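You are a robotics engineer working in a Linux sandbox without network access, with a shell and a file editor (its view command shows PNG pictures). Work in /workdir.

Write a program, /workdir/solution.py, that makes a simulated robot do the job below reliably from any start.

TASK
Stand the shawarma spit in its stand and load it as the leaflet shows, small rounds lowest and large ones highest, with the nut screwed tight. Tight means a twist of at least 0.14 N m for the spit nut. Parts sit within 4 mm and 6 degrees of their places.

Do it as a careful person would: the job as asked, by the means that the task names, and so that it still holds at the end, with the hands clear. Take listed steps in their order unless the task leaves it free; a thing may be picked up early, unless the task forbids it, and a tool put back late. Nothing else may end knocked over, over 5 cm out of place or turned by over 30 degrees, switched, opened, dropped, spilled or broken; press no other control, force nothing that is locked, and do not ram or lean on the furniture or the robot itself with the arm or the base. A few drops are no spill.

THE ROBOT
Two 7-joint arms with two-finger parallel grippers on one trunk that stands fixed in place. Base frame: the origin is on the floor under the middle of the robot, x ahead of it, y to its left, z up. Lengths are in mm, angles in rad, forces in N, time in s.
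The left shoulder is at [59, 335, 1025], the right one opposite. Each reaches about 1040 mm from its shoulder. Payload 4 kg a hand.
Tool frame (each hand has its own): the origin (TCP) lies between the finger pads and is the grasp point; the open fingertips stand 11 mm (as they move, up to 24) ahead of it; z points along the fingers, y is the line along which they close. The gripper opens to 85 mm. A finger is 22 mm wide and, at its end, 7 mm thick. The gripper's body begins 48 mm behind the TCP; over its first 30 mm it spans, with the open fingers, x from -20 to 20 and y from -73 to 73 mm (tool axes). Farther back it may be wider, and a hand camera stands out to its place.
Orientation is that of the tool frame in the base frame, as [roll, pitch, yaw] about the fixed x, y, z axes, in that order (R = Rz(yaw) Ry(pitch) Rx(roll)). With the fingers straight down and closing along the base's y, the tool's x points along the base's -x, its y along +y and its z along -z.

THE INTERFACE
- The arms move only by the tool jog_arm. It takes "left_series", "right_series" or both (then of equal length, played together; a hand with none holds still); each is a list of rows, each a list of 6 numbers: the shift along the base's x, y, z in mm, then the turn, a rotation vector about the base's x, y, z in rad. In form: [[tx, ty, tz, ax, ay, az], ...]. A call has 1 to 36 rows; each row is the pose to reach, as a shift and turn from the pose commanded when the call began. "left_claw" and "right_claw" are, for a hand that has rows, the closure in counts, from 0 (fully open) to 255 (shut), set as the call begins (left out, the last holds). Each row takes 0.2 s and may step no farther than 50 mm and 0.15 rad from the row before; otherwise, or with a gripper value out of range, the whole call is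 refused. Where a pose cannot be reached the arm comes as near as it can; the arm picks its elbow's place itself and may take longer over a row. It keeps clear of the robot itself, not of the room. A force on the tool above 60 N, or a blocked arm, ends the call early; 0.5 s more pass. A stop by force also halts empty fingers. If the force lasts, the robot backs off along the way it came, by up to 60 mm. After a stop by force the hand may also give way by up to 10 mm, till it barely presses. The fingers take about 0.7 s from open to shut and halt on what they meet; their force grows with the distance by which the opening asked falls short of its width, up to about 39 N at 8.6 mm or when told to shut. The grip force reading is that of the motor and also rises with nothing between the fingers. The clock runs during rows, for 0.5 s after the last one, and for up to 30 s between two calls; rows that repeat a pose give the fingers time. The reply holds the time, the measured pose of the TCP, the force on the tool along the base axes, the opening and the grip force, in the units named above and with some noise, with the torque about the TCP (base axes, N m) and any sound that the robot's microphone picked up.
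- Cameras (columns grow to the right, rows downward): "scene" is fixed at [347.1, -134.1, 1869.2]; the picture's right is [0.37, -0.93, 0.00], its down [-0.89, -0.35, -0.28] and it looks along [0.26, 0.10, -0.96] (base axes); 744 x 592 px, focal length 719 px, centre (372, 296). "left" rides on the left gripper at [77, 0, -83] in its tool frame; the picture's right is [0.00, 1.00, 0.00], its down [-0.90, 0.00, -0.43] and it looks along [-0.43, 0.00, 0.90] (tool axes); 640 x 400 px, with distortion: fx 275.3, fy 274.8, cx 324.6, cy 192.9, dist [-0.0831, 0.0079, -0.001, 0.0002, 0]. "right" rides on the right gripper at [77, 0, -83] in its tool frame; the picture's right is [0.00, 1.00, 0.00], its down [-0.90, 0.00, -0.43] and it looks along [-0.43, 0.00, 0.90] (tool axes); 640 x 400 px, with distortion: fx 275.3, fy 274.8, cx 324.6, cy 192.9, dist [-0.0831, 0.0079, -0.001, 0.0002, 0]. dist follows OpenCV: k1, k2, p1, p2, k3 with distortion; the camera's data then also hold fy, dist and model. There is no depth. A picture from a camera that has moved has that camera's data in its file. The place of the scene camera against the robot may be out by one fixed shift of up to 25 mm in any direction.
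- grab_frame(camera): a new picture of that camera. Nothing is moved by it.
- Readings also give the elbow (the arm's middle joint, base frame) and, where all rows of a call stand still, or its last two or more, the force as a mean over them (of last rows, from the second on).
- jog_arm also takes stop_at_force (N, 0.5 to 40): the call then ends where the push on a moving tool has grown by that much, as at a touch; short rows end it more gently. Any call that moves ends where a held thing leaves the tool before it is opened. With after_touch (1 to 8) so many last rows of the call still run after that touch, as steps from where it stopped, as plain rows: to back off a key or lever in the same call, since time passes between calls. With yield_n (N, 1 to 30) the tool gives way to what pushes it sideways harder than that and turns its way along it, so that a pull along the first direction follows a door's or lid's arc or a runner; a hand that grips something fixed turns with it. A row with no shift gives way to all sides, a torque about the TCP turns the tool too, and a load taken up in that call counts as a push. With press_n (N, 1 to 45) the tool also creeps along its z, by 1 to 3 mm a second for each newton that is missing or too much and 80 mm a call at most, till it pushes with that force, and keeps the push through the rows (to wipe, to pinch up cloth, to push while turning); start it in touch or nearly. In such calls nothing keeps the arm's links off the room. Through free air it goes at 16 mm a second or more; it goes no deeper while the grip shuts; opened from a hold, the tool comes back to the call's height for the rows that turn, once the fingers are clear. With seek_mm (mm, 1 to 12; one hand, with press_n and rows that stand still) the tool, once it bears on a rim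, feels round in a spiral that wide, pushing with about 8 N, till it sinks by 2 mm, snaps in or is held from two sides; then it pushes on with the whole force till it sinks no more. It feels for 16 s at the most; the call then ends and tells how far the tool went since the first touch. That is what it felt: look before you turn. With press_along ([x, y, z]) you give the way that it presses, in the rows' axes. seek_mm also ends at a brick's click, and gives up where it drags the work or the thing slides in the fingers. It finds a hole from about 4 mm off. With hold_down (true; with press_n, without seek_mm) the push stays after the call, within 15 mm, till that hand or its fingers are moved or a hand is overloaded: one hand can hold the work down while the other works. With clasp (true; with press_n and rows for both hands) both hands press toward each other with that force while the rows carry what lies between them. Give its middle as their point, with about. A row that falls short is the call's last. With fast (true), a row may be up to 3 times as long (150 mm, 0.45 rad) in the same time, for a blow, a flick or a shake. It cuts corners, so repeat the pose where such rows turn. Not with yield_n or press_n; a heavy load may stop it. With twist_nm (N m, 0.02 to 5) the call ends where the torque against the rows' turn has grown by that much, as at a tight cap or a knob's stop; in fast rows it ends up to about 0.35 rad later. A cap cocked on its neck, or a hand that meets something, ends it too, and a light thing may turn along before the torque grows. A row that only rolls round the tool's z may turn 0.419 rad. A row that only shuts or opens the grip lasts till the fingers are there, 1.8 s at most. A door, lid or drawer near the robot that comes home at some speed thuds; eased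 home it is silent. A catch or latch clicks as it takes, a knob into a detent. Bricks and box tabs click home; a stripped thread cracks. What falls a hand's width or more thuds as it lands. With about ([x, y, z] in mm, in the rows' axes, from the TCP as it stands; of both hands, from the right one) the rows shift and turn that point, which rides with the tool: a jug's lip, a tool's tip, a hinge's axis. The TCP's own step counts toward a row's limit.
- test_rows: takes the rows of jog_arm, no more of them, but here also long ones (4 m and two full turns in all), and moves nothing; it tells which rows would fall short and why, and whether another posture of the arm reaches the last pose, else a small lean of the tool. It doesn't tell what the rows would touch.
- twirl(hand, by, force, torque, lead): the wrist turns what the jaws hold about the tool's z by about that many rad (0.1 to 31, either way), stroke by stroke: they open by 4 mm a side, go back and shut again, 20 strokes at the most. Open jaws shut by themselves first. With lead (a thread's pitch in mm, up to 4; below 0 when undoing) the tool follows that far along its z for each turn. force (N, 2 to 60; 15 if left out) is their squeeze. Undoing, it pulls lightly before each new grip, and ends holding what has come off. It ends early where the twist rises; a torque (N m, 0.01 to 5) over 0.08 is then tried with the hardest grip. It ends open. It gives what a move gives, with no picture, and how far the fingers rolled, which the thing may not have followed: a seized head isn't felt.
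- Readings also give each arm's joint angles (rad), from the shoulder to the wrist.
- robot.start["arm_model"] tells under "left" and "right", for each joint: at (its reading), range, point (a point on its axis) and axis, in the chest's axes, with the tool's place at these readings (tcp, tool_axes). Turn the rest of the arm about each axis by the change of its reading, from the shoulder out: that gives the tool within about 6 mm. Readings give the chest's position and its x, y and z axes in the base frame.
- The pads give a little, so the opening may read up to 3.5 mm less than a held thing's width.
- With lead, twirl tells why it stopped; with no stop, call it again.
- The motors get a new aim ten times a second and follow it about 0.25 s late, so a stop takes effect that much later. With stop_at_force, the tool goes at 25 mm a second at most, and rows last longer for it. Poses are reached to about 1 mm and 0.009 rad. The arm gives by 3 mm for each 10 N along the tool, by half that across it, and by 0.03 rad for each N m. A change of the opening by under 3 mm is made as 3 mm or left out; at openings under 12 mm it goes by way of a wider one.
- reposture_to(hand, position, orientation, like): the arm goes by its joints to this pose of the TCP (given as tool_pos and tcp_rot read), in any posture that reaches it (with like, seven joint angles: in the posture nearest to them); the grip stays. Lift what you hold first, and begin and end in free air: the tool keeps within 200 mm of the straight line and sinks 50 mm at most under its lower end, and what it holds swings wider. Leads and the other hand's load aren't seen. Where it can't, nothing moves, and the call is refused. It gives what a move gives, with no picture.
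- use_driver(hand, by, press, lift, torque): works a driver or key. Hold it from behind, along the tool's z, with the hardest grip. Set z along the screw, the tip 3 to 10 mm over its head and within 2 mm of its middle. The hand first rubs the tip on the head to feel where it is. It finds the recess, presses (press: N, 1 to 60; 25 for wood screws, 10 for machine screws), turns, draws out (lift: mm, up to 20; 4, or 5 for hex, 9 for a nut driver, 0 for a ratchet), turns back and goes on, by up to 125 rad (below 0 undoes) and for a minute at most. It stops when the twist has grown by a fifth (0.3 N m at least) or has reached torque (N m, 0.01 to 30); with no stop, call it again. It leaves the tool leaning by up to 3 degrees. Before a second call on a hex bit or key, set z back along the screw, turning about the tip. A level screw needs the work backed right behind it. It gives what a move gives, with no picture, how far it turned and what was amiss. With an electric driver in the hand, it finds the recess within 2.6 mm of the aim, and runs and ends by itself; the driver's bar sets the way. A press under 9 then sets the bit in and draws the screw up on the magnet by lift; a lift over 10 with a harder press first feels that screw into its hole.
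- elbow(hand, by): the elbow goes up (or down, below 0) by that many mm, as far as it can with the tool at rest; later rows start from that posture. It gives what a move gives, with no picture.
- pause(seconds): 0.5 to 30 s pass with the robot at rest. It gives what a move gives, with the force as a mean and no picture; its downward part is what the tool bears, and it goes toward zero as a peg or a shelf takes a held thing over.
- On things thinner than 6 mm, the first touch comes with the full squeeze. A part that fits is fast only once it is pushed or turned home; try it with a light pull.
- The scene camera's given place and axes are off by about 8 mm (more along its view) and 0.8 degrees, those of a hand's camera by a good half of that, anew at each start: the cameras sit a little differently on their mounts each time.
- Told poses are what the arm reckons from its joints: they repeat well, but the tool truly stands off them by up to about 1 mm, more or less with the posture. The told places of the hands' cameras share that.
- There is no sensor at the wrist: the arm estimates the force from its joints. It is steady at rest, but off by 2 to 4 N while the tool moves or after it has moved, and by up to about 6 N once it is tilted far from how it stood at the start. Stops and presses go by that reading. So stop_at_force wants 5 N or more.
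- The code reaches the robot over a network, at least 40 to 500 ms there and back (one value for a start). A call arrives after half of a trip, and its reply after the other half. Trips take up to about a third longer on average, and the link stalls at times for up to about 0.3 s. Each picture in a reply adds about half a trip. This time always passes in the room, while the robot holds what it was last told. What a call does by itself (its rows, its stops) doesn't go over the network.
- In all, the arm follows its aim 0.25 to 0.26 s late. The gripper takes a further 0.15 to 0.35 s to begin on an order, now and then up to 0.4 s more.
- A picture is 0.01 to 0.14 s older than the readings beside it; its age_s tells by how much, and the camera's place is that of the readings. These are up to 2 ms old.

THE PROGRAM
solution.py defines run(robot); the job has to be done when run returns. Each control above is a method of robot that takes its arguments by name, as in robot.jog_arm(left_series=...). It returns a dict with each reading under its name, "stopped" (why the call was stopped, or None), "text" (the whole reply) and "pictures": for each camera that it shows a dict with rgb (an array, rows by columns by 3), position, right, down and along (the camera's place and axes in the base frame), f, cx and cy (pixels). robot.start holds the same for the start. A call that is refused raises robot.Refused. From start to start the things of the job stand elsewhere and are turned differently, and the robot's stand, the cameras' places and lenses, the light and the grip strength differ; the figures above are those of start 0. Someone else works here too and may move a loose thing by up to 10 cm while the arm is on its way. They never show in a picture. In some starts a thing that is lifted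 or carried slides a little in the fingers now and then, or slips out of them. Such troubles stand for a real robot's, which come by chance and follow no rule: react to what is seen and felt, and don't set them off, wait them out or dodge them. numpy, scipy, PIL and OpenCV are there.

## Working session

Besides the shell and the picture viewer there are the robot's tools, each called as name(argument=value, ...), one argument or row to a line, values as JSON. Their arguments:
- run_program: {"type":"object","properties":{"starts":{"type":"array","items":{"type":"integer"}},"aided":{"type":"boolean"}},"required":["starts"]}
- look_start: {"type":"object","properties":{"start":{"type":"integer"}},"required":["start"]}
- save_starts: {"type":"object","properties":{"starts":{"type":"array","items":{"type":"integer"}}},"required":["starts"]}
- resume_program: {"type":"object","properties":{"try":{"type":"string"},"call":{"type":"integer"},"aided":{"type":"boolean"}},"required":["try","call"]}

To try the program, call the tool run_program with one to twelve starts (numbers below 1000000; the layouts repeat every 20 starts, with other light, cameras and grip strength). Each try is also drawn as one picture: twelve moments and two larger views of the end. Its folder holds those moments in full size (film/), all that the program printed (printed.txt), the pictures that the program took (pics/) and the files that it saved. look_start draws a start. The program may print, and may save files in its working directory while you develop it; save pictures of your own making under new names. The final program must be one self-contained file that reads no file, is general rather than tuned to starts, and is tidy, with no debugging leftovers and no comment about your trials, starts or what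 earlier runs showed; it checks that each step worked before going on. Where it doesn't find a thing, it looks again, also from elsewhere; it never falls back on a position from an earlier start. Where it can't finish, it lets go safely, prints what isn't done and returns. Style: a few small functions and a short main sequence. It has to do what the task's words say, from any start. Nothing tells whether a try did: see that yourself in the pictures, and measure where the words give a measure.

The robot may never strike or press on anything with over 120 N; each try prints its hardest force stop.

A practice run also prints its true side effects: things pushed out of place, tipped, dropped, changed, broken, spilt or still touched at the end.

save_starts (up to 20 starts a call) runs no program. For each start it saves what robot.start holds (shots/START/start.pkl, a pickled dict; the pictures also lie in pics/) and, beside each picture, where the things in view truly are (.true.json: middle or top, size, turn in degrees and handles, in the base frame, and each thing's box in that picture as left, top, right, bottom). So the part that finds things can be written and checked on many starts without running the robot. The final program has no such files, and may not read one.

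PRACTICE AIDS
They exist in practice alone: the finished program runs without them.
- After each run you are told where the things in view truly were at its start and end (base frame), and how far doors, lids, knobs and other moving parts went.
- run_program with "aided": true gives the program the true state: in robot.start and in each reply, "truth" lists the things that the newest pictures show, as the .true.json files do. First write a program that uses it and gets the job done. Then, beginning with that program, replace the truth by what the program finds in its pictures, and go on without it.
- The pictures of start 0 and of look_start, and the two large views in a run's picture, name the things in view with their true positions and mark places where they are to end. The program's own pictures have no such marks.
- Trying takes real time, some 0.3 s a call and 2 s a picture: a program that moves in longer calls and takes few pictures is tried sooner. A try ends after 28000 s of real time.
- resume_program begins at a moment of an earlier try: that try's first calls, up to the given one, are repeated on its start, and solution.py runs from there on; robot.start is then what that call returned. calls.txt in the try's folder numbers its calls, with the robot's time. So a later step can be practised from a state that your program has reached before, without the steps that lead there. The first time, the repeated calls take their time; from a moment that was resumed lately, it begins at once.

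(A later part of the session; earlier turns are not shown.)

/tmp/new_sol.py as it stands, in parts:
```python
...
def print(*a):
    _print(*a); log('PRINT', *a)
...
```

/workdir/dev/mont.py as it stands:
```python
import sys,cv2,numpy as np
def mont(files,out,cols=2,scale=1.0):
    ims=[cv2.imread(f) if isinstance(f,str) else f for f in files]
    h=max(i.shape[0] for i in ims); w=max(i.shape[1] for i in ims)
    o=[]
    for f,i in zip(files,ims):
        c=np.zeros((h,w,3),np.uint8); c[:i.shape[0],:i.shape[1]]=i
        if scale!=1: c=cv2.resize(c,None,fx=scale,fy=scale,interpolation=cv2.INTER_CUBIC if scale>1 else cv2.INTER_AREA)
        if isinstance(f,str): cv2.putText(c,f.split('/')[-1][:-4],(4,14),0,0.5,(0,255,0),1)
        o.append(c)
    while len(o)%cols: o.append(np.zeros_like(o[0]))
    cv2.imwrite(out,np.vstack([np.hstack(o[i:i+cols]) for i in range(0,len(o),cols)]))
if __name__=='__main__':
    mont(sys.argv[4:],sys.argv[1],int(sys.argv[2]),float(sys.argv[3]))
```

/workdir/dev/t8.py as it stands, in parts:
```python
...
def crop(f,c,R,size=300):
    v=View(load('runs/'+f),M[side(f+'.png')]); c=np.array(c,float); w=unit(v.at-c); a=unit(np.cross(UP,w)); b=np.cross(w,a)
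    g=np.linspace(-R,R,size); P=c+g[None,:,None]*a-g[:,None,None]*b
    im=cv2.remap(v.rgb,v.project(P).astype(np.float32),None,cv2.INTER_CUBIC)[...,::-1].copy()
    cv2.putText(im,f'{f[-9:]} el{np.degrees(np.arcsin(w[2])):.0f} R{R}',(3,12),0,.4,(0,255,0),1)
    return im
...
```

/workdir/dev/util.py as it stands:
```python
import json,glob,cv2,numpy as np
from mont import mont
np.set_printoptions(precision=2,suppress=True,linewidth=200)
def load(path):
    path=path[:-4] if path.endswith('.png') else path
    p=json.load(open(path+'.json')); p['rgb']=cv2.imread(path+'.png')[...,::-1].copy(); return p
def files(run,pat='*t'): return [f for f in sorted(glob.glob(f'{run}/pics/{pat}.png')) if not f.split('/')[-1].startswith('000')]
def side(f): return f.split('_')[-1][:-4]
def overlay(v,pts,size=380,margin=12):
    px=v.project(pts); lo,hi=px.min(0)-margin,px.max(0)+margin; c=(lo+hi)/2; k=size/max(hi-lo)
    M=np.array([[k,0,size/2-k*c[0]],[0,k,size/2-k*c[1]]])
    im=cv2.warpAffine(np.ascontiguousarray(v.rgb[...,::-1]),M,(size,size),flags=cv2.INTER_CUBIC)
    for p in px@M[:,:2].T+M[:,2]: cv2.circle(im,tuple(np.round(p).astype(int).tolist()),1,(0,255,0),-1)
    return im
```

run_program(
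  starts=[200,201,202,203,204,205,206,207],
)

```text
start 200: the program ran to its end; ended at 1142 s after 653 calls; force stops 0; side effects: none; picture: runs/036_start200/film.png
truly, at the start (base frame, mm): shawarma spit middle [625.0, 170.0, 877.0], turned -90.0 degrees; foot plate middle [760.0, -194.0, 787.0], turned 90.0 degrees; small chicken round middle [760.0, 286.0, 789.0], turned 90.0 degrees; small chicken round middle [760.0, -286.0, 789.0], turned 90.0 degrees; fat round middle [760.0, 194.0, 794.0], turned 90.0 degrees; medium chicken round middle [760.0, 240.0, 799.0], turned 180.0 degrees; medium chicken round middle [760.0, -148.0, 799.0], turned 180.0 degrees; medium chicken round middle [760.0, -378.0, 799.0], turned 180.0 degrees; fat round middle [760.0, -332.0, 794.0], turned 90.0 degrees; large chicken round middle [760.0, 332.0, 809.0], turned 90.0 degrees; large chicken round middle [760.0, 148.0, 809.0], turned 90.0 degrees; large chicken round middle [760.0, -240.0, 809.0], turned 90.0 degrees; onion half middle [574.0, -99.0, 750.0], turned -108.0 degrees; cored tomato middle [618.0, -237.0, 757.0], turned -105.0 degrees; top collar middle [501.0, -261.0, 746.0], turned -92.0 degrees; spit nut middle [649.0, 280.0, 747.0], turned -127.0 degrees
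truly, at the end (base frame, mm): shawarma spit middle [690.0, 0.0, 877.0], turned -92.0 degrees; small chicken round middle [691.0, -1.0, 793.0], turned -96.0 degrees; small chicken round middle [688.0, 0.0, 807.0], turned -36.0 degrees; medium chicken round middle [689.0, 1.0, 835.0], turned -93.0 degrees; medium chicken round middle [690.0, 0.0, 863.0], turned -42.0 degrees; medium chicken round middle [689.0, -1.0, 849.0], turned -45.0 degrees; fat round middle [689.0, 0.0, 821.0], turned -43.0 degrees; large chicken round middle [689.0, 1.0, 905.0], turned -92.0 degrees; large chicken round middle [689.0, 0.0, 919.0], turned -95.0 degrees; large chicken round middle [690.0, 0.0, 891.0], turned -40.0 degrees; onion half middle [689.0, 1.0, 936.0], turned -85.0 degrees; cored tomato middle [690.0, 0.0, 963.0], turned -81.0 degrees; top collar middle [690.0, 0.0, 986.0], turned -68.0 degrees; spit nut middle [690.0, 0.0, 1001.0], turned -153.0 degrees

start 201: the program ran to its end; ended at 1270 s after 676 calls; force stops 0; side effects: none; picture: runs/036_start201/film.png
truly, at the start (base frame, mm): shawarma spit middle [625.0, 170.0, 877.0], turned -90.0 degrees; foot plate middle [760.0, -194.0, 787.0], turned 90.0 degrees; small chicken round middle [760.0, 286.0, 789.0], turned 90.0 degrees; small chicken round middle [760.0, -286.0, 789.0], turned 90.0 degrees; fat round middle [760.0, 194.0, 794.0], turned 90.0 degrees; medium chicken round middle [760.0, 240.0, 799.0], turned 180.0 degrees; medium chicken round middle [760.0, -148.0, 799.0], turned 180.0 degrees; medium chicken round middle [760.0, -378.0, 799.0], turned 180.0 degrees; fat round middle [760.0, -332.0, 794.0], turned 90.0 degrees; large chicken round middle [760.0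, 332.0, 809.0], turned 90.0 degrees; large chicken round middle [760.0, 148.0, 809.0], turned 90.0 degrees; large chicken round middle [760.0, -240.0, 809.0], turned 90.0 degrees; onion half middle [647.0, -208.0, 750.0], turned -85.0 degrees; cored tomato middle [535.0, -126.0, 757.0], turned -118.0 degrees; top collar middle [565.0, -214.0, 746.0], turned -125.0 degrees; spit nut middle [548.0, 192.0, 747.0], turned -108.0 degrees
truly, at the end (base frame, mm): shawarma spit middle [690.0, 0.0, 877.0], turned -93.0 degrees; foot plate middle [690.0, 0.0, 783.0], turned -39.0 degrees; small chicken round middle [689.0, 0.0, 793.0], turned -99.0 degrees; small chicken round middle [689.0, 0.0, 807.0], turned -39.0 degrees; medium chicken round middle [689.0, 0.0, 835.0], turned -93.0 degrees; medium chicken round middle [689.0, -1.0, 849.0], turned -35.0 degrees; medium chicken round middle [689.0, -1.0, 863.0], turned -39.0 degrees; fat round middle [689.0, 0.0, 821.0], turned -36.0 degrees; large chicken round middle [689.0, 0.0, 905.0], turned -96.0 degrees; large chicken round middle [689.0, 0.0, 919.0], turned -99.0 degrees; large chicken round middle [689.0, -1.0, 891.0], turned -41.0 degrees; onion half middle [690.0, -1.0, 936.0], turned -64.0 degrees; cored tomato middle [691.0, 1.0, 963.0], turned -97.0 degrees; top collar middle [690.0, 0.0, 986.0], turned -101.0 degrees; spit nut middle [690.0, 0.0, 1001.0], turned -140.0 degrees
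the spit nut is not to be seen

start 202: the program ran to its end; ended at 1291 s after 676 calls; force stops 0; side effects: none; picture: runs/036_start202/film.png
truly, at the start (base frame, mm): shawarma spit middle [625.0, 170.0, 877.0], turned -90.0 degrees; foot plate middle [760.0, -194.0, 787.0], turned 90.0 degrees; small chicken round middle [760.0, 286.0, 789.0], turned 90.0 degrees; small chicken round middle [760.0, -286.0, 789.0], turned 90.0 degrees; fat round middle [760.0, 194.0, 794.0], turned 90.0 degrees; medium chicken round middle [760.0, 240.0, 799.0], turned 180.0 degrees; medium chicken round middle [760.0, -148.0, 799.0], turned 180.0 degrees; medium chicken round middle [760.0, -378.0, 799.0], turned 180.0 degrees; fat round middle [760.0, -332.0, 794.0], turned 90.0 degrees; large chicken round middle [760.0, 332.0, 809.0], turned 90.0 degrees; large chicken round middle [760.0, 148.0, 809.0], turned 90.0 degrees; large chicken round middle [760.0, -240.0, 809.0], turned 90.0 degrees; onion half middle [519.0, -137.0, 750.0], turned -59.0 degrees; cored tomato middle [617.0, -241.0, 757.0], turned -98.0 degrees; top collar middle [518.0, -336.0, 746.0], turned -79.0 degrees; spit nut middle [554.0, 189.0, 747.0], turned -99.0 degrees
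truly, at the end (base frame, mm): shawarma spit middle [690.0, 0.0, 877.0], turned -93.0 degrees; foot plate middle [690.0, -1.0, 783.0], turned -29.0 degrees; small chicken round middle [689.0, 0.0, 793.0], turned -95.0 degrees; small chicken round middle [689.0, 0.0, 807.0], turned -38.0 degrees; medium chicken round middle [689.0, 1.0, 835.0], turned -96.0 degrees; medium chicken round middle [689.0, 0.0, 863.0], turned -38.0 degrees; medium chicken round middle [689.0, 0.0, 849.0], turned -35.0 degrees; fat round middle [690.0, 0.0, 821.0], turned -36.0 degrees; large chicken round middle [689.0, 0.0, 905.0], turned -96.0 degrees; large chicken round middle [689.0, 0.0, 919.0], turned -96.0 degrees; large chicken round middle [690.0, 0.0, 891.0], turned -42.0 degrees; onion half middle [690.0, -1.0, 936.0], turned -38.0 degrees; cored tomato middle [690.0, 0.0, 963.0], turned -76.0 degrees; top collar middle [690.0, 0.0, 986.0], turned -50.0 degrees; spit nut middle [690.0, 0.0, 1001.0], turned -126.0 degrees
the fingers missed the top collar

start 203: the program ran to its end; ended at 1596 s after 755 calls; force stops 0; side effects: none; picture: runs/036_start203/film.png
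truly, at the start (base frame, mm): shawarma spit middle [625.0, 170.0, 877.0], turned -90.0 degrees; foot plate middle [760.0, -194.0, 787.0], turned 90.0 degrees; small chicken round middle [760.0, 286.0, 789.0], turned 90.0 degrees; small chicken round middle [760.0, -286.0, 789.0], turned 90.0 degrees; fat round middle [760.0, 194.0, 794.0], turned 90.0 degrees; medium chicken round middle [760.0, 240.0, 799.0], turned 180.0 degrees; medium chicken round middle [760.0, -148.0, 799.0], turned 180.0 degrees; medium chicken round middle [760.0, -378.0, 799.0], turned 180.0 degrees; fat round middle [760.0, -332.0, 794.0], turned 90.0 degrees; large chicken round middle [760.0, 332.0, 809.0], turned 90.0 degrees; large chicken round middle [760.0, 148.0, 809.0], turned 90.0 degrees; large chicken round middle [760.0, -240.0, 809.0], turned 90.0 degrees; onion half middle [567.0, -82.0, 750.0], turned -55.0 degrees; cored tomato middle [551.0, -217.0, 757.0], turned -99.0 degrees; top collar middle [569.0, -339.0, 746.0], turned -123.0 degrees; spit nut middle [579.0, 285.0, 747.0], turned -61.0 degrees
truly, at the end (base frame, mm): shawarma spit middle [690.0, 0.0, 877.0], turned -90.0 degrees; foot plate middle [690.0, 0.0, 783.0], turned -39.0 degrees; small chicken round middle [689.0, 0.0, 807.0], turned -100.0 degrees; small chicken round middle [690.0, -1.0, 793.0], turned -40.0 degrees; medium chicken round middle [689.0, 1.0, 835.0], turned -96.0 degrees; medium chicken round middle [689.0, 0.0, 863.0], turned -13.0 degrees; medium chicken round middle [689.0, 1.0, 849.0], turned 57.0 degrees; fat round middle [689.0, -1.0, 821.0], turned -36.0 degrees; large chicken round middle [689.0, 0.0, 891.0], turned -93.0 degrees; large chicken round middle [689.0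, 0.0, 919.0], turned -98.0 degrees; large chicken round middle [689.0, -1.0, 905.0], turned -98.0 degrees; onion half middle [689.0, 0.0, 936.0], turned -31.0 degrees; top collar middle [569.0, -339.0, 746.0], turned -123.0 degrees; spit nut middle [579.0, 285.0, 747.0], turned -61.0 degrees
the medium round slipped out of the fingers
the medium round slipped out of the fingers
the large round slipped out of the fingers
the tomato slipped out of the fingers
the right hand did not get where it was to go
the right hand did not get where it was to go
the right hand did not get where it was to go
the right hand did not get where it was to go
giving up - not done: tomato, top collar, spit nut, tightening the nut

start 204: the program ran to its end; ended at 1212 s after 673 calls; force stops 0; side effects: none; picture: runs/036_start204/film.png
truly, at the start (base frame, mm): shawarma spit middle [625.0, 170.0, 877.0], turned -90.0 degrees; foot plate middle [760.0, -194.0, 787.0], turned 90.0 degrees; small chicken round middle [760.0, 286.0, 789.0], turned 90.0 degrees; small chicken round middle [760.0, -286.0, 789.0], turned 90.0 degrees; fat round middle [760.0, 194.0, 794.0], turned 90.0 degrees; medium chicken round middle [760.0, 240.0, 799.0], turned 180.0 degrees; medium chicken round middle [760.0, -148.0, 799.0], turned 180.0 degrees; medium chicken round middle [760.0, -378.0, 799.0], turned 180.0 degrees; fat round middle [760.0, -332.0, 794.0], turned 90.0 degrees; large chicken round middle [760.0, 332.0, 809.0], turned 90.0 degrees; large chicken round middle [760.0, 148.0, 809.0], turned 90.0 degrees; large chicken round middle [760.0, -240.0, 809.0], turned 90.0 degrees; onion half middle [543.0, -149.0, 750.0], turned -74.0 degrees; cored tomato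 middle [647.0, -270.0, 757.0], turned -98.0 degrees; top collar middle [640.0, -368.0, 746.0], turned -53.0 degrees; spit nut middle [638.0, 279.0, 747.0], turned -98.0 degrees
truly, at the end (base frame, mm): shawarma spit middle [690.0, 0.0, 877.0], turned -93.0 degrees; foot plate middle [689.0, 0.0, 783.0], turned -56.0 degrees; small chicken round middle [691.0, 1.0, 793.0], turned -91.0 degrees; small chicken round middle [689.0, -1.0, 807.0], turned -39.0 degrees; medium chicken round middle [689.0, 1.0, 835.0], turned -98.0 degrees; medium chicken round middle [689.0, -1.0, 863.0], turned -40.0 degrees; medium chicken round middle [689.0, -1.0, 849.0], turned -39.0 degrees; fat round middle [689.0, 0.0, 821.0], turned -40.0 degrees; large chicken round middle [689.0, 1.0, 919.0], turned -97.0 degrees; large chicken round middle [689.0, 1.0, 905.0], turned -97.0 degrees; large chicken round middle [689.0, 0.0, 891.0], turned -42.0 degrees; onion half middle [690.0, 1.0, 936.0], turned -53.0 degrees; cored tomato middle [690.0, 1.0, 963.0], turned -76.0 degrees; top collar middle [690.0, 0.0, 986.0], turned -35.0 degrees; spit nut middle [690.0, 0.0, 1001.0], turned -125.0 degrees
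the fingers missed the top collar

start 205: the program ran to its end; ended at 1925 s after 914 calls; force stops 0; side effects: none; picture: runs/036_start205/film.png
truly, at the start (base frame, mm): shawarma spit middle [625.0, 170.0, 877.0], turned -90.0 degrees; foot plate middle [760.0, -194.0, 787.0], turned 90.0 degrees; small chicken round middle [760.0, 286.0, 789.0], turned 90.0 degrees; small chicken round middle [760.0, -286.0, 789.0], turned 90.0 degrees; fat round middle [760.0, 194.0, 794.0], turned 90.0 degrees; medium chicken round middle [760.0, 240.0, 799.0], turned -180.0 degrees; medium chicken round middle [760.0, -148.0, 799.0], turned -180.0 degrees; medium chicken round middle [760.0, -378.0, 799.0], turned -180.0 degrees; fat round middle [760.0, -332.0, 794.0], turned 90.0 degrees; large chicken round middle [760.0, 332.0, 809.0], turned 90.0 degrees; large chicken round middle [760.0, 148.0, 809.0], turned 90.0 degrees; large chicken round middle [760.0, -240.0, 809.0], turned 90.0 degrees; onion half middle [519.0, -51.0, 750.0], turned -115.0 degrees; cored tomato middle [545.0, -206.0, 757.0], turned -112.0 degrees; top collar middle [647.0, -275.0, 746.0], turned -120.0 degrees; spit nut middle [503.0, 227.0, 747.0], turned -78.0 degrees
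truly, at the end (base frame, mm): shawarma spit middle [690.0, 0.0, 877.0], turned -93.0 degrees; small chicken round middle [689.0, -1.0, 793.0], turned -101.0 degrees; small chicken round middle [689.0, -1.0, 807.0], turned -45.0 degrees; medium chicken round middle [690.0, -1.0, 835.0], turned -98.0 degrees; medium chicken round middle [689.0, -1.0, 863.0], turned -47.0 degrees; medium chicken round middle [689.0, -1.0, 849.0], turned -40.0 degrees; fat round middle [690.0, -1.0, 821.0], turned -41.0 degrees; large chicken round middle [689.0, 0.0, 905.0], turned -99.0 degrees; large chicken round middle [689.0, 0.0, 919.0], turned -97.0 degrees; large chicken round middle [690.0, -1.0, 891.0], turned -43.0 degrees; onion half middle [689.0, -1.0, 936.0], turned -94.0 degrees; cored tomato middle [690.0, -1.0, 963.0], turned -89.0 degrees; top collar middle [690.0, 0.0, 986.0], turned -98.0 degrees; spit nut middle [690.0, 0.0, 1001.0], turned -107.0 degrees
the foot plate slipped out of the fingers
the nut does not come tight

start 206: the program ran to its end; ended at 1455 s after 667 calls; force stops 0; side effects: none; picture: runs/036_start206/film.png
truly, at the start (base frame, mm): shawarma spit middle [625.0, 170.0, 877.0], turned -90.0 degrees; foot plate middle [760.0, -194.0, 787.0], turned 90.0 degrees; small chicken round middle [760.0, 286.0, 789.0], turned 90.0 degrees; small chicken round middle [760.0, -286.0, 789.0], turned 90.0 degrees; fat round middle [760.0, 194.0, 794.0], turned 90.0 degrees; medium chicken round middle [760.0, 240.0, 799.0], turned -180.0 degrees; medium chicken round middle [760.0, -148.0, 799.0], turned -180.0 degrees; medium chicken round middle [760.0, -378.0, 799.0], turned -180.0 degrees; fat round middle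 [760.0, -332.0, 794.0], turned 90.0 degrees; large chicken round middle [760.0, 332.0, 809.0], turned 90.0 degrees; large chicken round middle [760.0, 148.0, 809.0], turned 90.0 degrees; large chicken round middle [760.0, -240.0, 809.0], turned 90.0 degrees; onion half middle [581.0, -131.0, 750.0], turned -111.0 degrees; cored tomato middle [549.0, -242.0, 757.0], turned -56.0 degrees; top collar middle [607.0, -339.0, 746.0], turned -114.0 degrees; spit nut middle [495.0, 223.0, 747.0], turned -81.0 degrees
truly, at the end (base frame, mm): shawarma spit middle [690.0, 0.0, 877.0], turned -93.0 degrees; foot plate middle [690.0, 0.0, 783.0], turned -47.0 degrees; small chicken round middle [689.0, 1.0, 793.0], turned -102.0 degrees; small chicken round middle [689.0, 0.0, 807.0], turned -34.0 degrees; medium chicken round middle [689.0, 1.0, 835.0], turned -95.0 degrees; medium chicken round middle [688.0, 0.0, 849.0], turned -35.0 degrees; medium chicken round middle [689.0, 0.0, 863.0], turned -38.0 degrees; fat round middle [689.0, 1.0, 821.0], turned -42.0 degrees; large chicken round middle [689.0, 1.0, 919.0], turned -97.0 degrees; large chicken round middle [689.0, 1.0, 905.0], turned -95.0 degrees; large chicken round middle [689.0, 0.0, 891.0], turned -40.0 degrees; onion half middle [691.0, 1.0, 936.0], turned -89.0 degrees; cored tomato middle [691.0, 1.0, 963.0], turned -36.0 degrees; top collar middle [690.0, 0.0, 986.0], turned -95.0 degrees; spit nut middle [690.0, 0.0, 1001.0], turned -110.0 degrees

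start 207: the program ran to its end; ended at 1190 s after 677 calls; force stops 0; side effects: none; picture: runs/036_start207/film.png
truly, at the start (base frame, mm): shawarma spit middle [625.0, 170.0, 877.0], turned -90.0 degrees; foot plate middle [760.0, -194.0, 787.0], turned 90.0 degrees; small chicken round middle [760.0, 286.0, 789.0], turned 90.0 degrees; small chicken round middle [760.0, -286.0, 789.0], turned 90.0 degrees; fat round middle [760.0, 194.0, 794.0], turned 90.0 degrees; medium chicken round middle [760.0, 240.0, 799.0], turned 180.0 degrees; medium chicken round middle [760.0, -148.0, 799.0], turned 180.0 degrees; medium chicken round middle [760.0, -378.0, 799.0], turned 180.0 degrees; fat round middle [760.0, -332.0, 794.0], turned 90.0 degrees; large chicken round middle [760.0, 332.0, 809.0], turned 90.0 degrees; large chicken round middle [760.0, 148.0, 809.0], turned 90.0 degrees; large chicken round middle [760.0, -240.0, 809.0], turned 90.0 degrees; onion half middle [583.0, -81.0, 750.0], turned -126.0 degrees; cored tomato middle [583.0, -256.0, 757.0], turned -104.0 degrees; top collar middle [513.0, -321.0, 746.0], turned -88.0 degrees; spit nut middle [536.0, 180.0, 747.0], turned -73.0 degrees
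truly, at the end (base frame, mm): shawarma spit middle [690.0, 0.0, 877.0], turned -93.0 degrees; small chicken round middle [690.0, -1.0, 793.0], turned -44.0 degrees; medium chicken round middle [689.0, -1.0, 835.0], turned -100.0 degrees; medium chicken round middle [689.0, -1.0, 849.0], turned -41.0 degrees; medium chicken round middle [689.0, -1.0, 863.0], turned -41.0 degrees; fat round middle [690.0, -1.0, 821.0], turned -40.0 degrees; large chicken round middle [690.0, -1.0, 919.0], turned -97.0 degrees; large chicken round middle [690.0, -1.0, 905.0], turned -95.0 degrees; large chicken round middle [689.0, -2.0, 891.0], turned -40.0 degrees; onion half middle [690.0, -2.0, 936.0], turned -104.0 degrees; cored tomato middle [691.0, -1.0, 963.0], turned -82.0 degrees; top collar middle [690.0, -1.0, 986.0], turned -64.0 degrees; spit nut middle [690.0, 0.0, 1001.0], turned -108.0 degrees
the spit nut slipped out of the fingers
```

```bash
cd /workdir; cp solution.py dev/final_036.py; ls runs/036_start203 runs/036_start203/film; ls runs/036_start203/pics | wc -l; tail -150 runs/036_start203/calls.txt | cut -c1-200 | head -60
```

```text
runs/036_start203:
calls.txt
film
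film.png
pics
printed.txt
solution.py

runs/036_start203/film:
00_0s.png
01_49s.png
02_106s.png
03_180s.png
04_256s.png
05_361s.png
06_516s.png
07_725s.png
08_951s.png
09_1182s.png
10_1379s.png
11_1596s.png
430
606 1264.8 s grab_frame
607 1268.4 s jog_arm
608 1268.5 s grab_frame
609 1270.3 s jog_arm
610 1270.4 s grab_frame
611 1274.1 s jog_arm
612 1274.3 s grab_frame
613 1277.6 s jog_arm
614 1277.7 s grab_frame
615 1281.6 s jog_arm
616 1281.8 s grab_frame
617 1283.8 s jog_arm
618 1288.4 s reposture_to
619 1293.1 s reposture_to
620 1294.7 s jog_arm
621 1294.8 s grab_frame
622 1296.9 s jog_arm
623 1297.0 s grab_frame
624 1300.6 s jog_arm
625 1300.7 s grab_frame
626 1302.7 s jog_arm
627 1303.0 s grab_frame
628 1306.7 s jog_arm
629 1306.8 s grab_frame
630 1310.2 s jog_arm
631 1310.3 s grab_frame
632 1314.1 s jog_arm
633 1314.2 s grab_frame
634 1316.3 s jog_arm
635 1321.0 s reposture_to
636 1329.3 s jog_arm
637 1331.1 s jog_arm
638 1333.1 s jog_arm
639 1335.3 s jog_arm
640 1338.7 s jog_arm
641 1342.4 s reposture_to
642 1347.0 s reposture_to
643 1347.8 s jog_arm
644 1348.0 s grab_frame
645 1350.5 s jog_arm
646 1350.6 s grab_frame
647 1354.1 s jog_arm
648 1354.2 s grab_frame
649 1356.0 s jog_arm
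650 1356.1 s grab_frame
651 1359.8 s jog_arm
652 1360.0 s grab_frame
653 1363.3 s jog_arm
654 1363.4 s grab_frame
655 1367.2 s jog_arm
656 1367.4 s grab_frame
657 1369.6 s jog_arm
658 1374.7 s reposture_to
659 1379.3 s reposture_to
660 1380.7 s jog_arm
661 1380.8 s grab_frame
662 1383.2 s jog_arm
663 1383.3 s grab_frame
664 1386.9 s jog_arm
665 1387.1 s grab_frame
```

View /workdir/runs/036_start203/film.png

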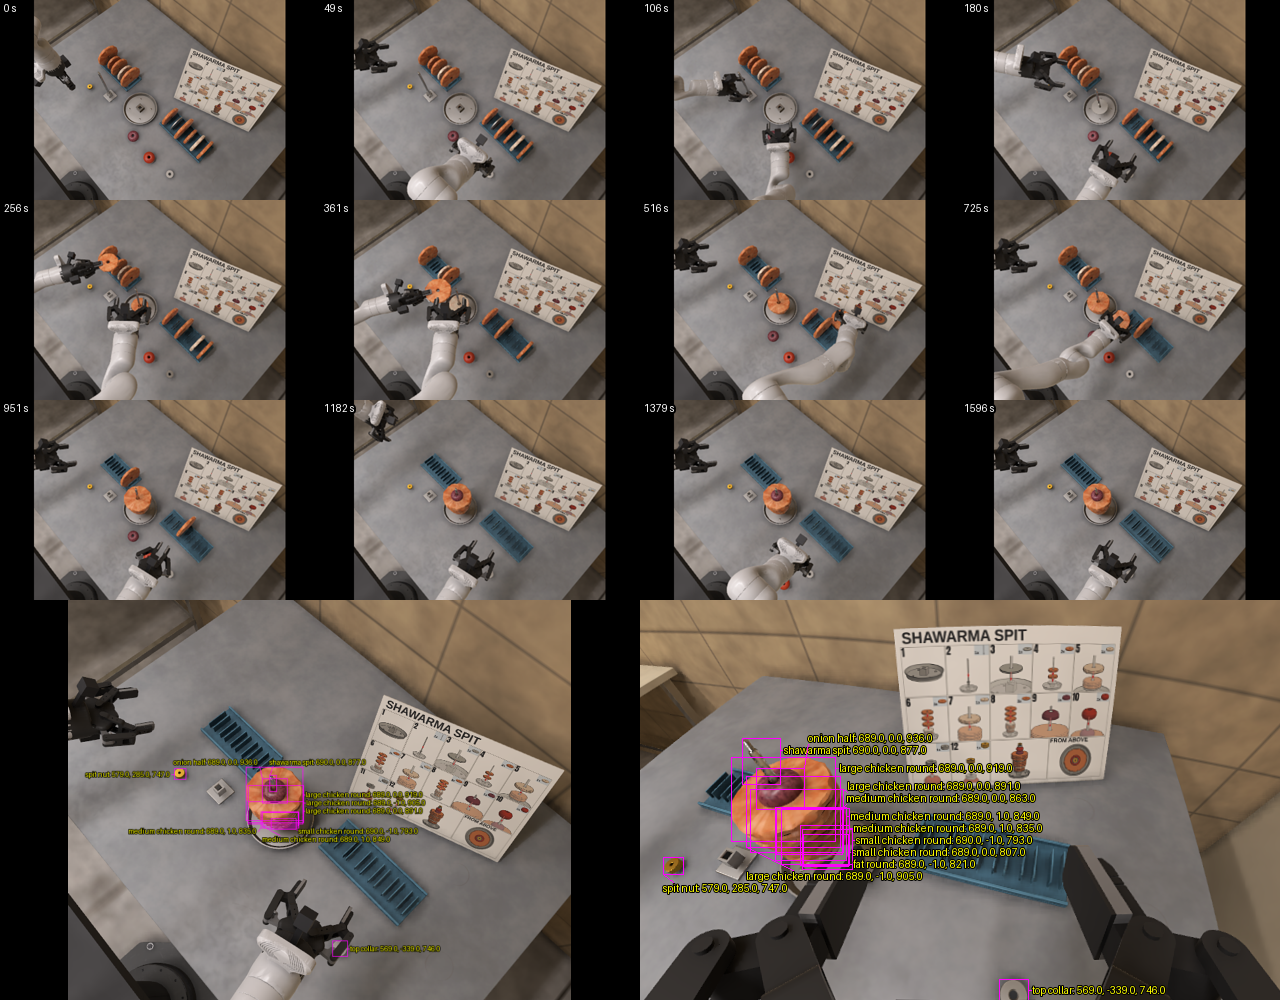

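```bash
cd /workdir; ls runs/036_start203/pics | tail -32 | tr '\n' ' '; python3 - <<'E'
import glob
from PIL import Image
fs=sorted(glob.glob('runs/036_start203/pics/*right.png'))[-7:]
fs+=['runs/036_start203/film/10_1379s.png']
W=Image.new('RGB',(640*3,400*3))
for i,f in enumerate(fs):
    W.paste(Image.open(f).convert('RGB').resize((640,400)),((i%3)*640,(i//3)*400))
W.resize((1600,1000)).save('v/a.png')
E
```

```text
768_right.json 768_right.png 770_right.json 770_right.png 782_left.json 782_left.png 784_left.json 784_left.png 786_left.json 786_left.png 788_left.json 788_left.png 790_left.json 790_left.png 792_left.json 792_left.png 794_left.json 794_left.png 799_right.json 799_right.png 801_right.json 801_right.png 803_right.json 803_right.png 805_right.json 805_right.png 807_right.json 807_right.png 809_right.json 809_right.png 811_right.json 811_right.png 
```

View /workdir/v/a.png

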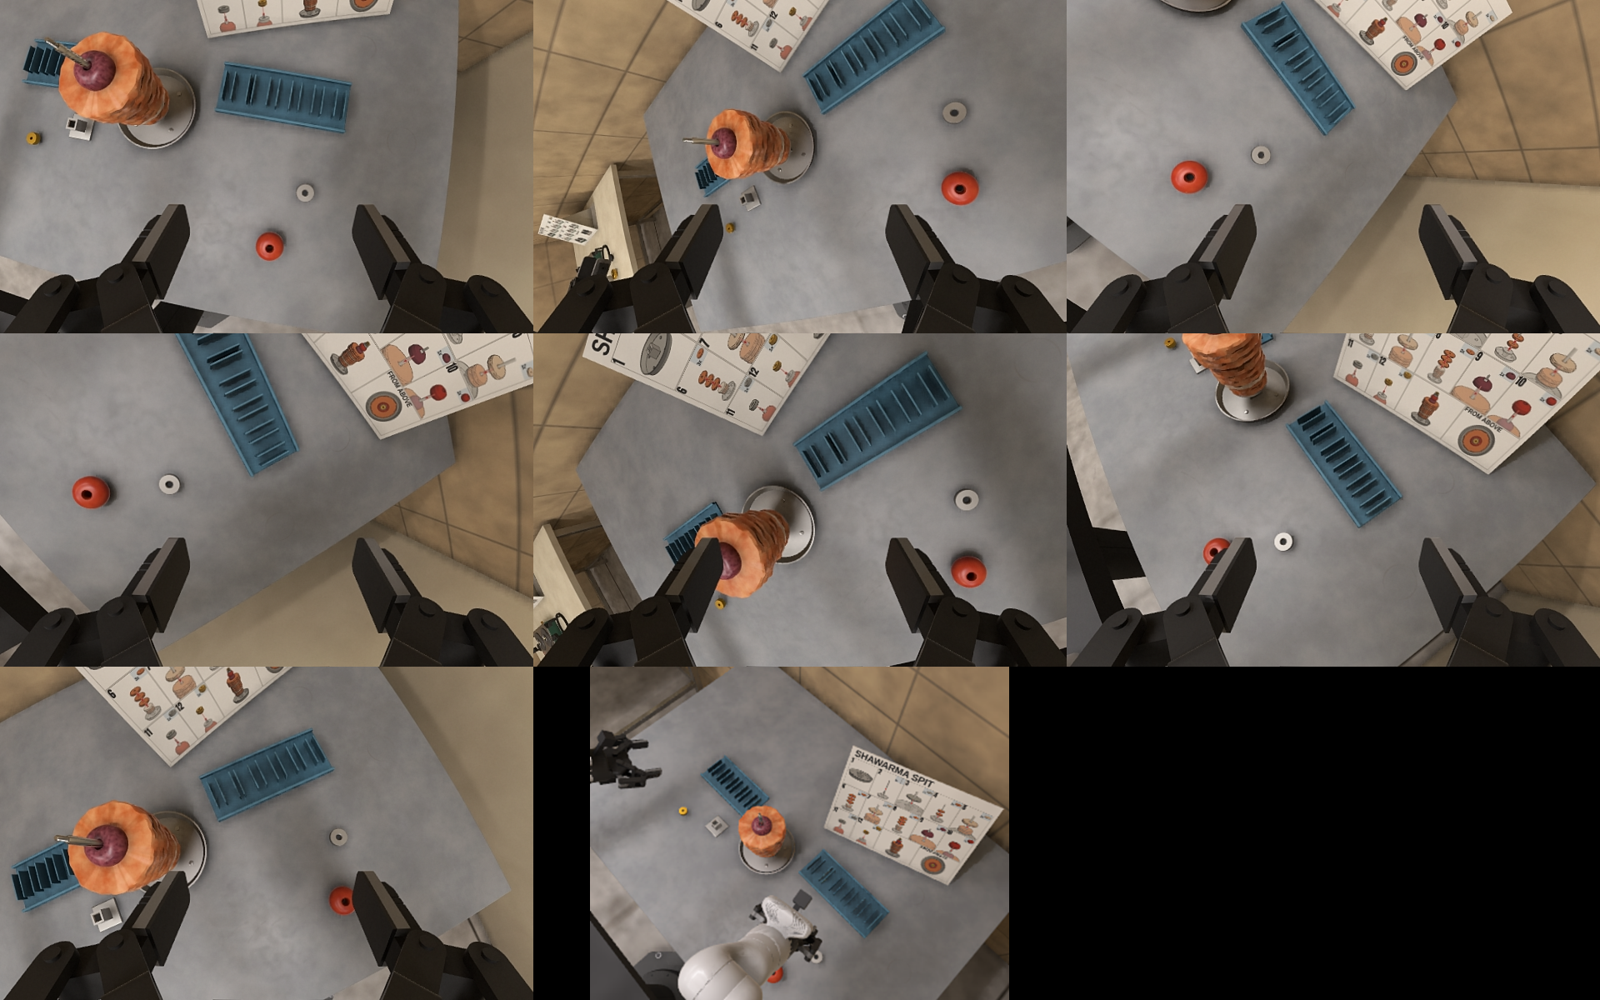

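```bash
cd /workdir; for s in 202 204; do echo == $s; grep -n reposture runs/036_start$s/calls.txt | awk '{print $1,$2}' | tr '\n' ' '; echo; done; echo; grep -n reposture runs/036_start205/calls.txt | awk '{print $1,$2}' | tr '\n' ' '; tail -3 runs/036_start205/calls.txt; grep -h "twist" runs/034_start11[3467]/log.txt | awk '{print $2}' | tr '\n' ' '; cat runs/036_start202/pics/$(ls runs/036_start202/pics | sed -n 41p)
```

```text
== 202
3:3 13.4 19:19 41.7 20:20 51.7 36:36 80.1 83:83 196.5 138:138 301.4 163:163 351.8 216:216 452.9 241:241 501.3 365:365 727.2 400:400 792.8 416:416 821.4 417:417 826.1 433:433 854.8 482:482 948.6 676:676 1290.8 
== 204
3:3 13.6 19:19 41.7 20:20 51.6 36:36 78.1 85:85 190.1 138:138 286.8 164:164 337.9 366:366 687.1 397:397 744.5 413:413 770.9 414:414 775.5 430:430 803.6 479:479 892.4 673:673 1212.3 

3:3 13.3 19:19 46.6 20:20 56.8 36:36 89.4 71:71 189.2 87:87 222.3 88:88 227.1 104:104 259.7 130:130 346.0 185:185 464.1 210:210 520.0 414:414 949.2 492:492 1091.1 801:801 1691.7 817:817 1724.9 818:818 1729.8 834:834 1761.9 835:835 1766.7 914:914 1925.0 912 1918.0 s jog_arm
913 1921.2 s jog_arm
914 1925.0 s reposture_to
-0.03 -0.09 0.2 -0.12 -0.06 0.06 -0.08 0.02 0.12 0.14 -0.13 0.16 0.0 -0.02 0.03 0.0 -0.2 -0.15 0.13 -0.3 0.01 0.21 0.12 -0.01 -0.2 0.11 -0.02 0.14 -0.02 0.2 0.04 0.03 0.28 0.33 0.22 0.4 0.32 0.17 -0.05 -0.01 -0.04 0.06 -0.03 0.1 0.07 0.17 0.07 -0.07 0.04 -0.09 0.27 0.06 0.24 -0.09 -0.15 0.0 0.02 -0.09 -0.06 -0.05 -0.04 -0.1 0.02 0.01 0.2 -0.07 -0.05 -0.15 0.11 0.05 0.34 0.23 0.29 0.18 0.49 0.2 0.04 0.04 0.01 -0.03 -0.02 0.04 0.03 0.08 0.0 0.07 0.11 0.27 0.3 -0.07 0.13 -0.01 0.23 0.02 0.07 0.15 0.1 0.02 0.24 0.33 0.09 0.0 0.05 0.05 0.0 -0.05 -0.02 0.17 0.04 0.19 0.44 0.06 0.11 0.08 0.13 0.25 0.28 0.3 0.05 0.13 -0.03 0.03 0.03 -0.08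 0.0 0.04 -0.03 0.1 0.26 0.17 -0.02 0.0 0.06 0.07 0.18 0.09 0.11 -0.01 0.19 -0.01 0.02 0.11 0.11 0.08 -0.01 0.01 0.05 0.27 0.01 0.05 0.06 0.22 0.3 0.34 {"position": [576.4, -138.9, 999.9], "right": [0.7662, -0.6426, -0.0012], "down": [-0.4559, -0.5423, -0.7057], "along": [0.4528, 0.5412, -0.7085], "f": 275.3, "cx": 324.6, "cy": 192.9, "fy": 274.8, "dist": [-0.0831, 0.0079, -0.001, 0.0002, 0], "model": "radial", "age_s": 0.117}
```

```bash
cd /workdir; cat dev/rv.py | head -60; python3 - <<'E'
import glob
from PIL import Image
fs=[f for f in sorted(glob.glob('runs/036_start205/pics/*left.png'))]
print([f[-12:-9] for f in fs])
E
```

```text
"""Offline access to the views of a run."""
import sys,pickle,glob,types,numpy as np,cv2
sys.path.insert(0,'/workdir/dev')
from util import load,overlay
from mont import mont
S=types.ModuleType('S'); exec(compile(''.join(open(f).read() for f in sorted(glob.glob('/workdir/src/p[1-9].py'))),'src','exec'),S.__dict__)
class Run:
    def __init__(s,name):
        s.dir='/workdir/runs/'+name; d=pickle.load(open(s.dir+'/views.pkl','rb')); s.cal=d['cal']
        fs=[f for f in glob.glob(s.dir+'/pics/*.png') if not f.split('/')[-1].startswith('000_')]
        fs.sort(key=lambda f:int(f.split('/')[-1].split('_')[0]))
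        s.meta={v['n']:dict(v,file=f) for v,f in zip(d['views'],fs)}
        assert all(m['side'] in m['file'] for m in s.meta.values())
    def view(s,n):
        m=s.meta[n]; mount,grey=s.cal[m['side']]
        v=S.View(load(m['file']),m['tool'],mount,grey); v.n=n; v.meta=m; return v
    def truth(s,n,key):
        return [t for t in s.meta[n]['truth'] if key in t['name']]
    def show(s,ns,out='/workdir/v/a.png',cols=2,scale=1.3):
        mont([s.meta[n]['file'] for n in ns],out,cols,scale)
['000', '006', '008', '011', '013', '016', '018', '021', '050', '067', '077', '091', '093', '096', '098', '101', '103', '105', '133', '143', '152', '162', '174', '184', '193', '203', '214', '221', '231', '240', '250', '259', '268', '276', '287', '295', '302', '311', '320', '329', '338', '347', '356', '365', '375', '383', '394', '404', '411', '421', '430', '448', '456', '474', '484', '499', '509', '517', '527', '536', '543', '546', '552', '557', '562', '567', '572', '577', '582', '588', '593', '598', '603', '608', '613', '619', '624', '629', '634', '639', '644', '649', '655', '660', '665', '670', '675', '680', '685', '691', '696', '701', '706', '711', '716', '721', '726', '732', '737', '742', '747', '752', '757', '762', '767', '773', '778', '783', '788', '793', '798', '803', '808', '814', '819', '824', '829', '834', '839', '844', '849', '854', '861', '863', '865', '867', '869', '871', '873', '895', '899', '904', '909', '914', '919', '924', '929', '934', '939', '944', '950', '955', '960', '965', '970']
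```

```bash
cd /workdir; python3 - <<'E'
import glob
from PIL import Image, ImageDraw
fs=[f for f in sorted(glob.glob('runs/036_start205/pics/*left.png')) if int(f[-12:-9])>=640 and not 860<int(f[-12:-9])<880]
print(len(fs))
W=Image.new('RGB',(160*10,140*6))
for i,f in enumerate(fs):
    im=Image.open(f).convert('RGB').crop((275,150,375,238)).resize((160,140),Image.LANCZOS); ImageDraw.Draw(im).text((2,2),f[-12:-9],fill='white')
    W.paste(im,((i%10)*160,(i//10)*140))
W.save('v/a.png')
E
```

```text
58
```

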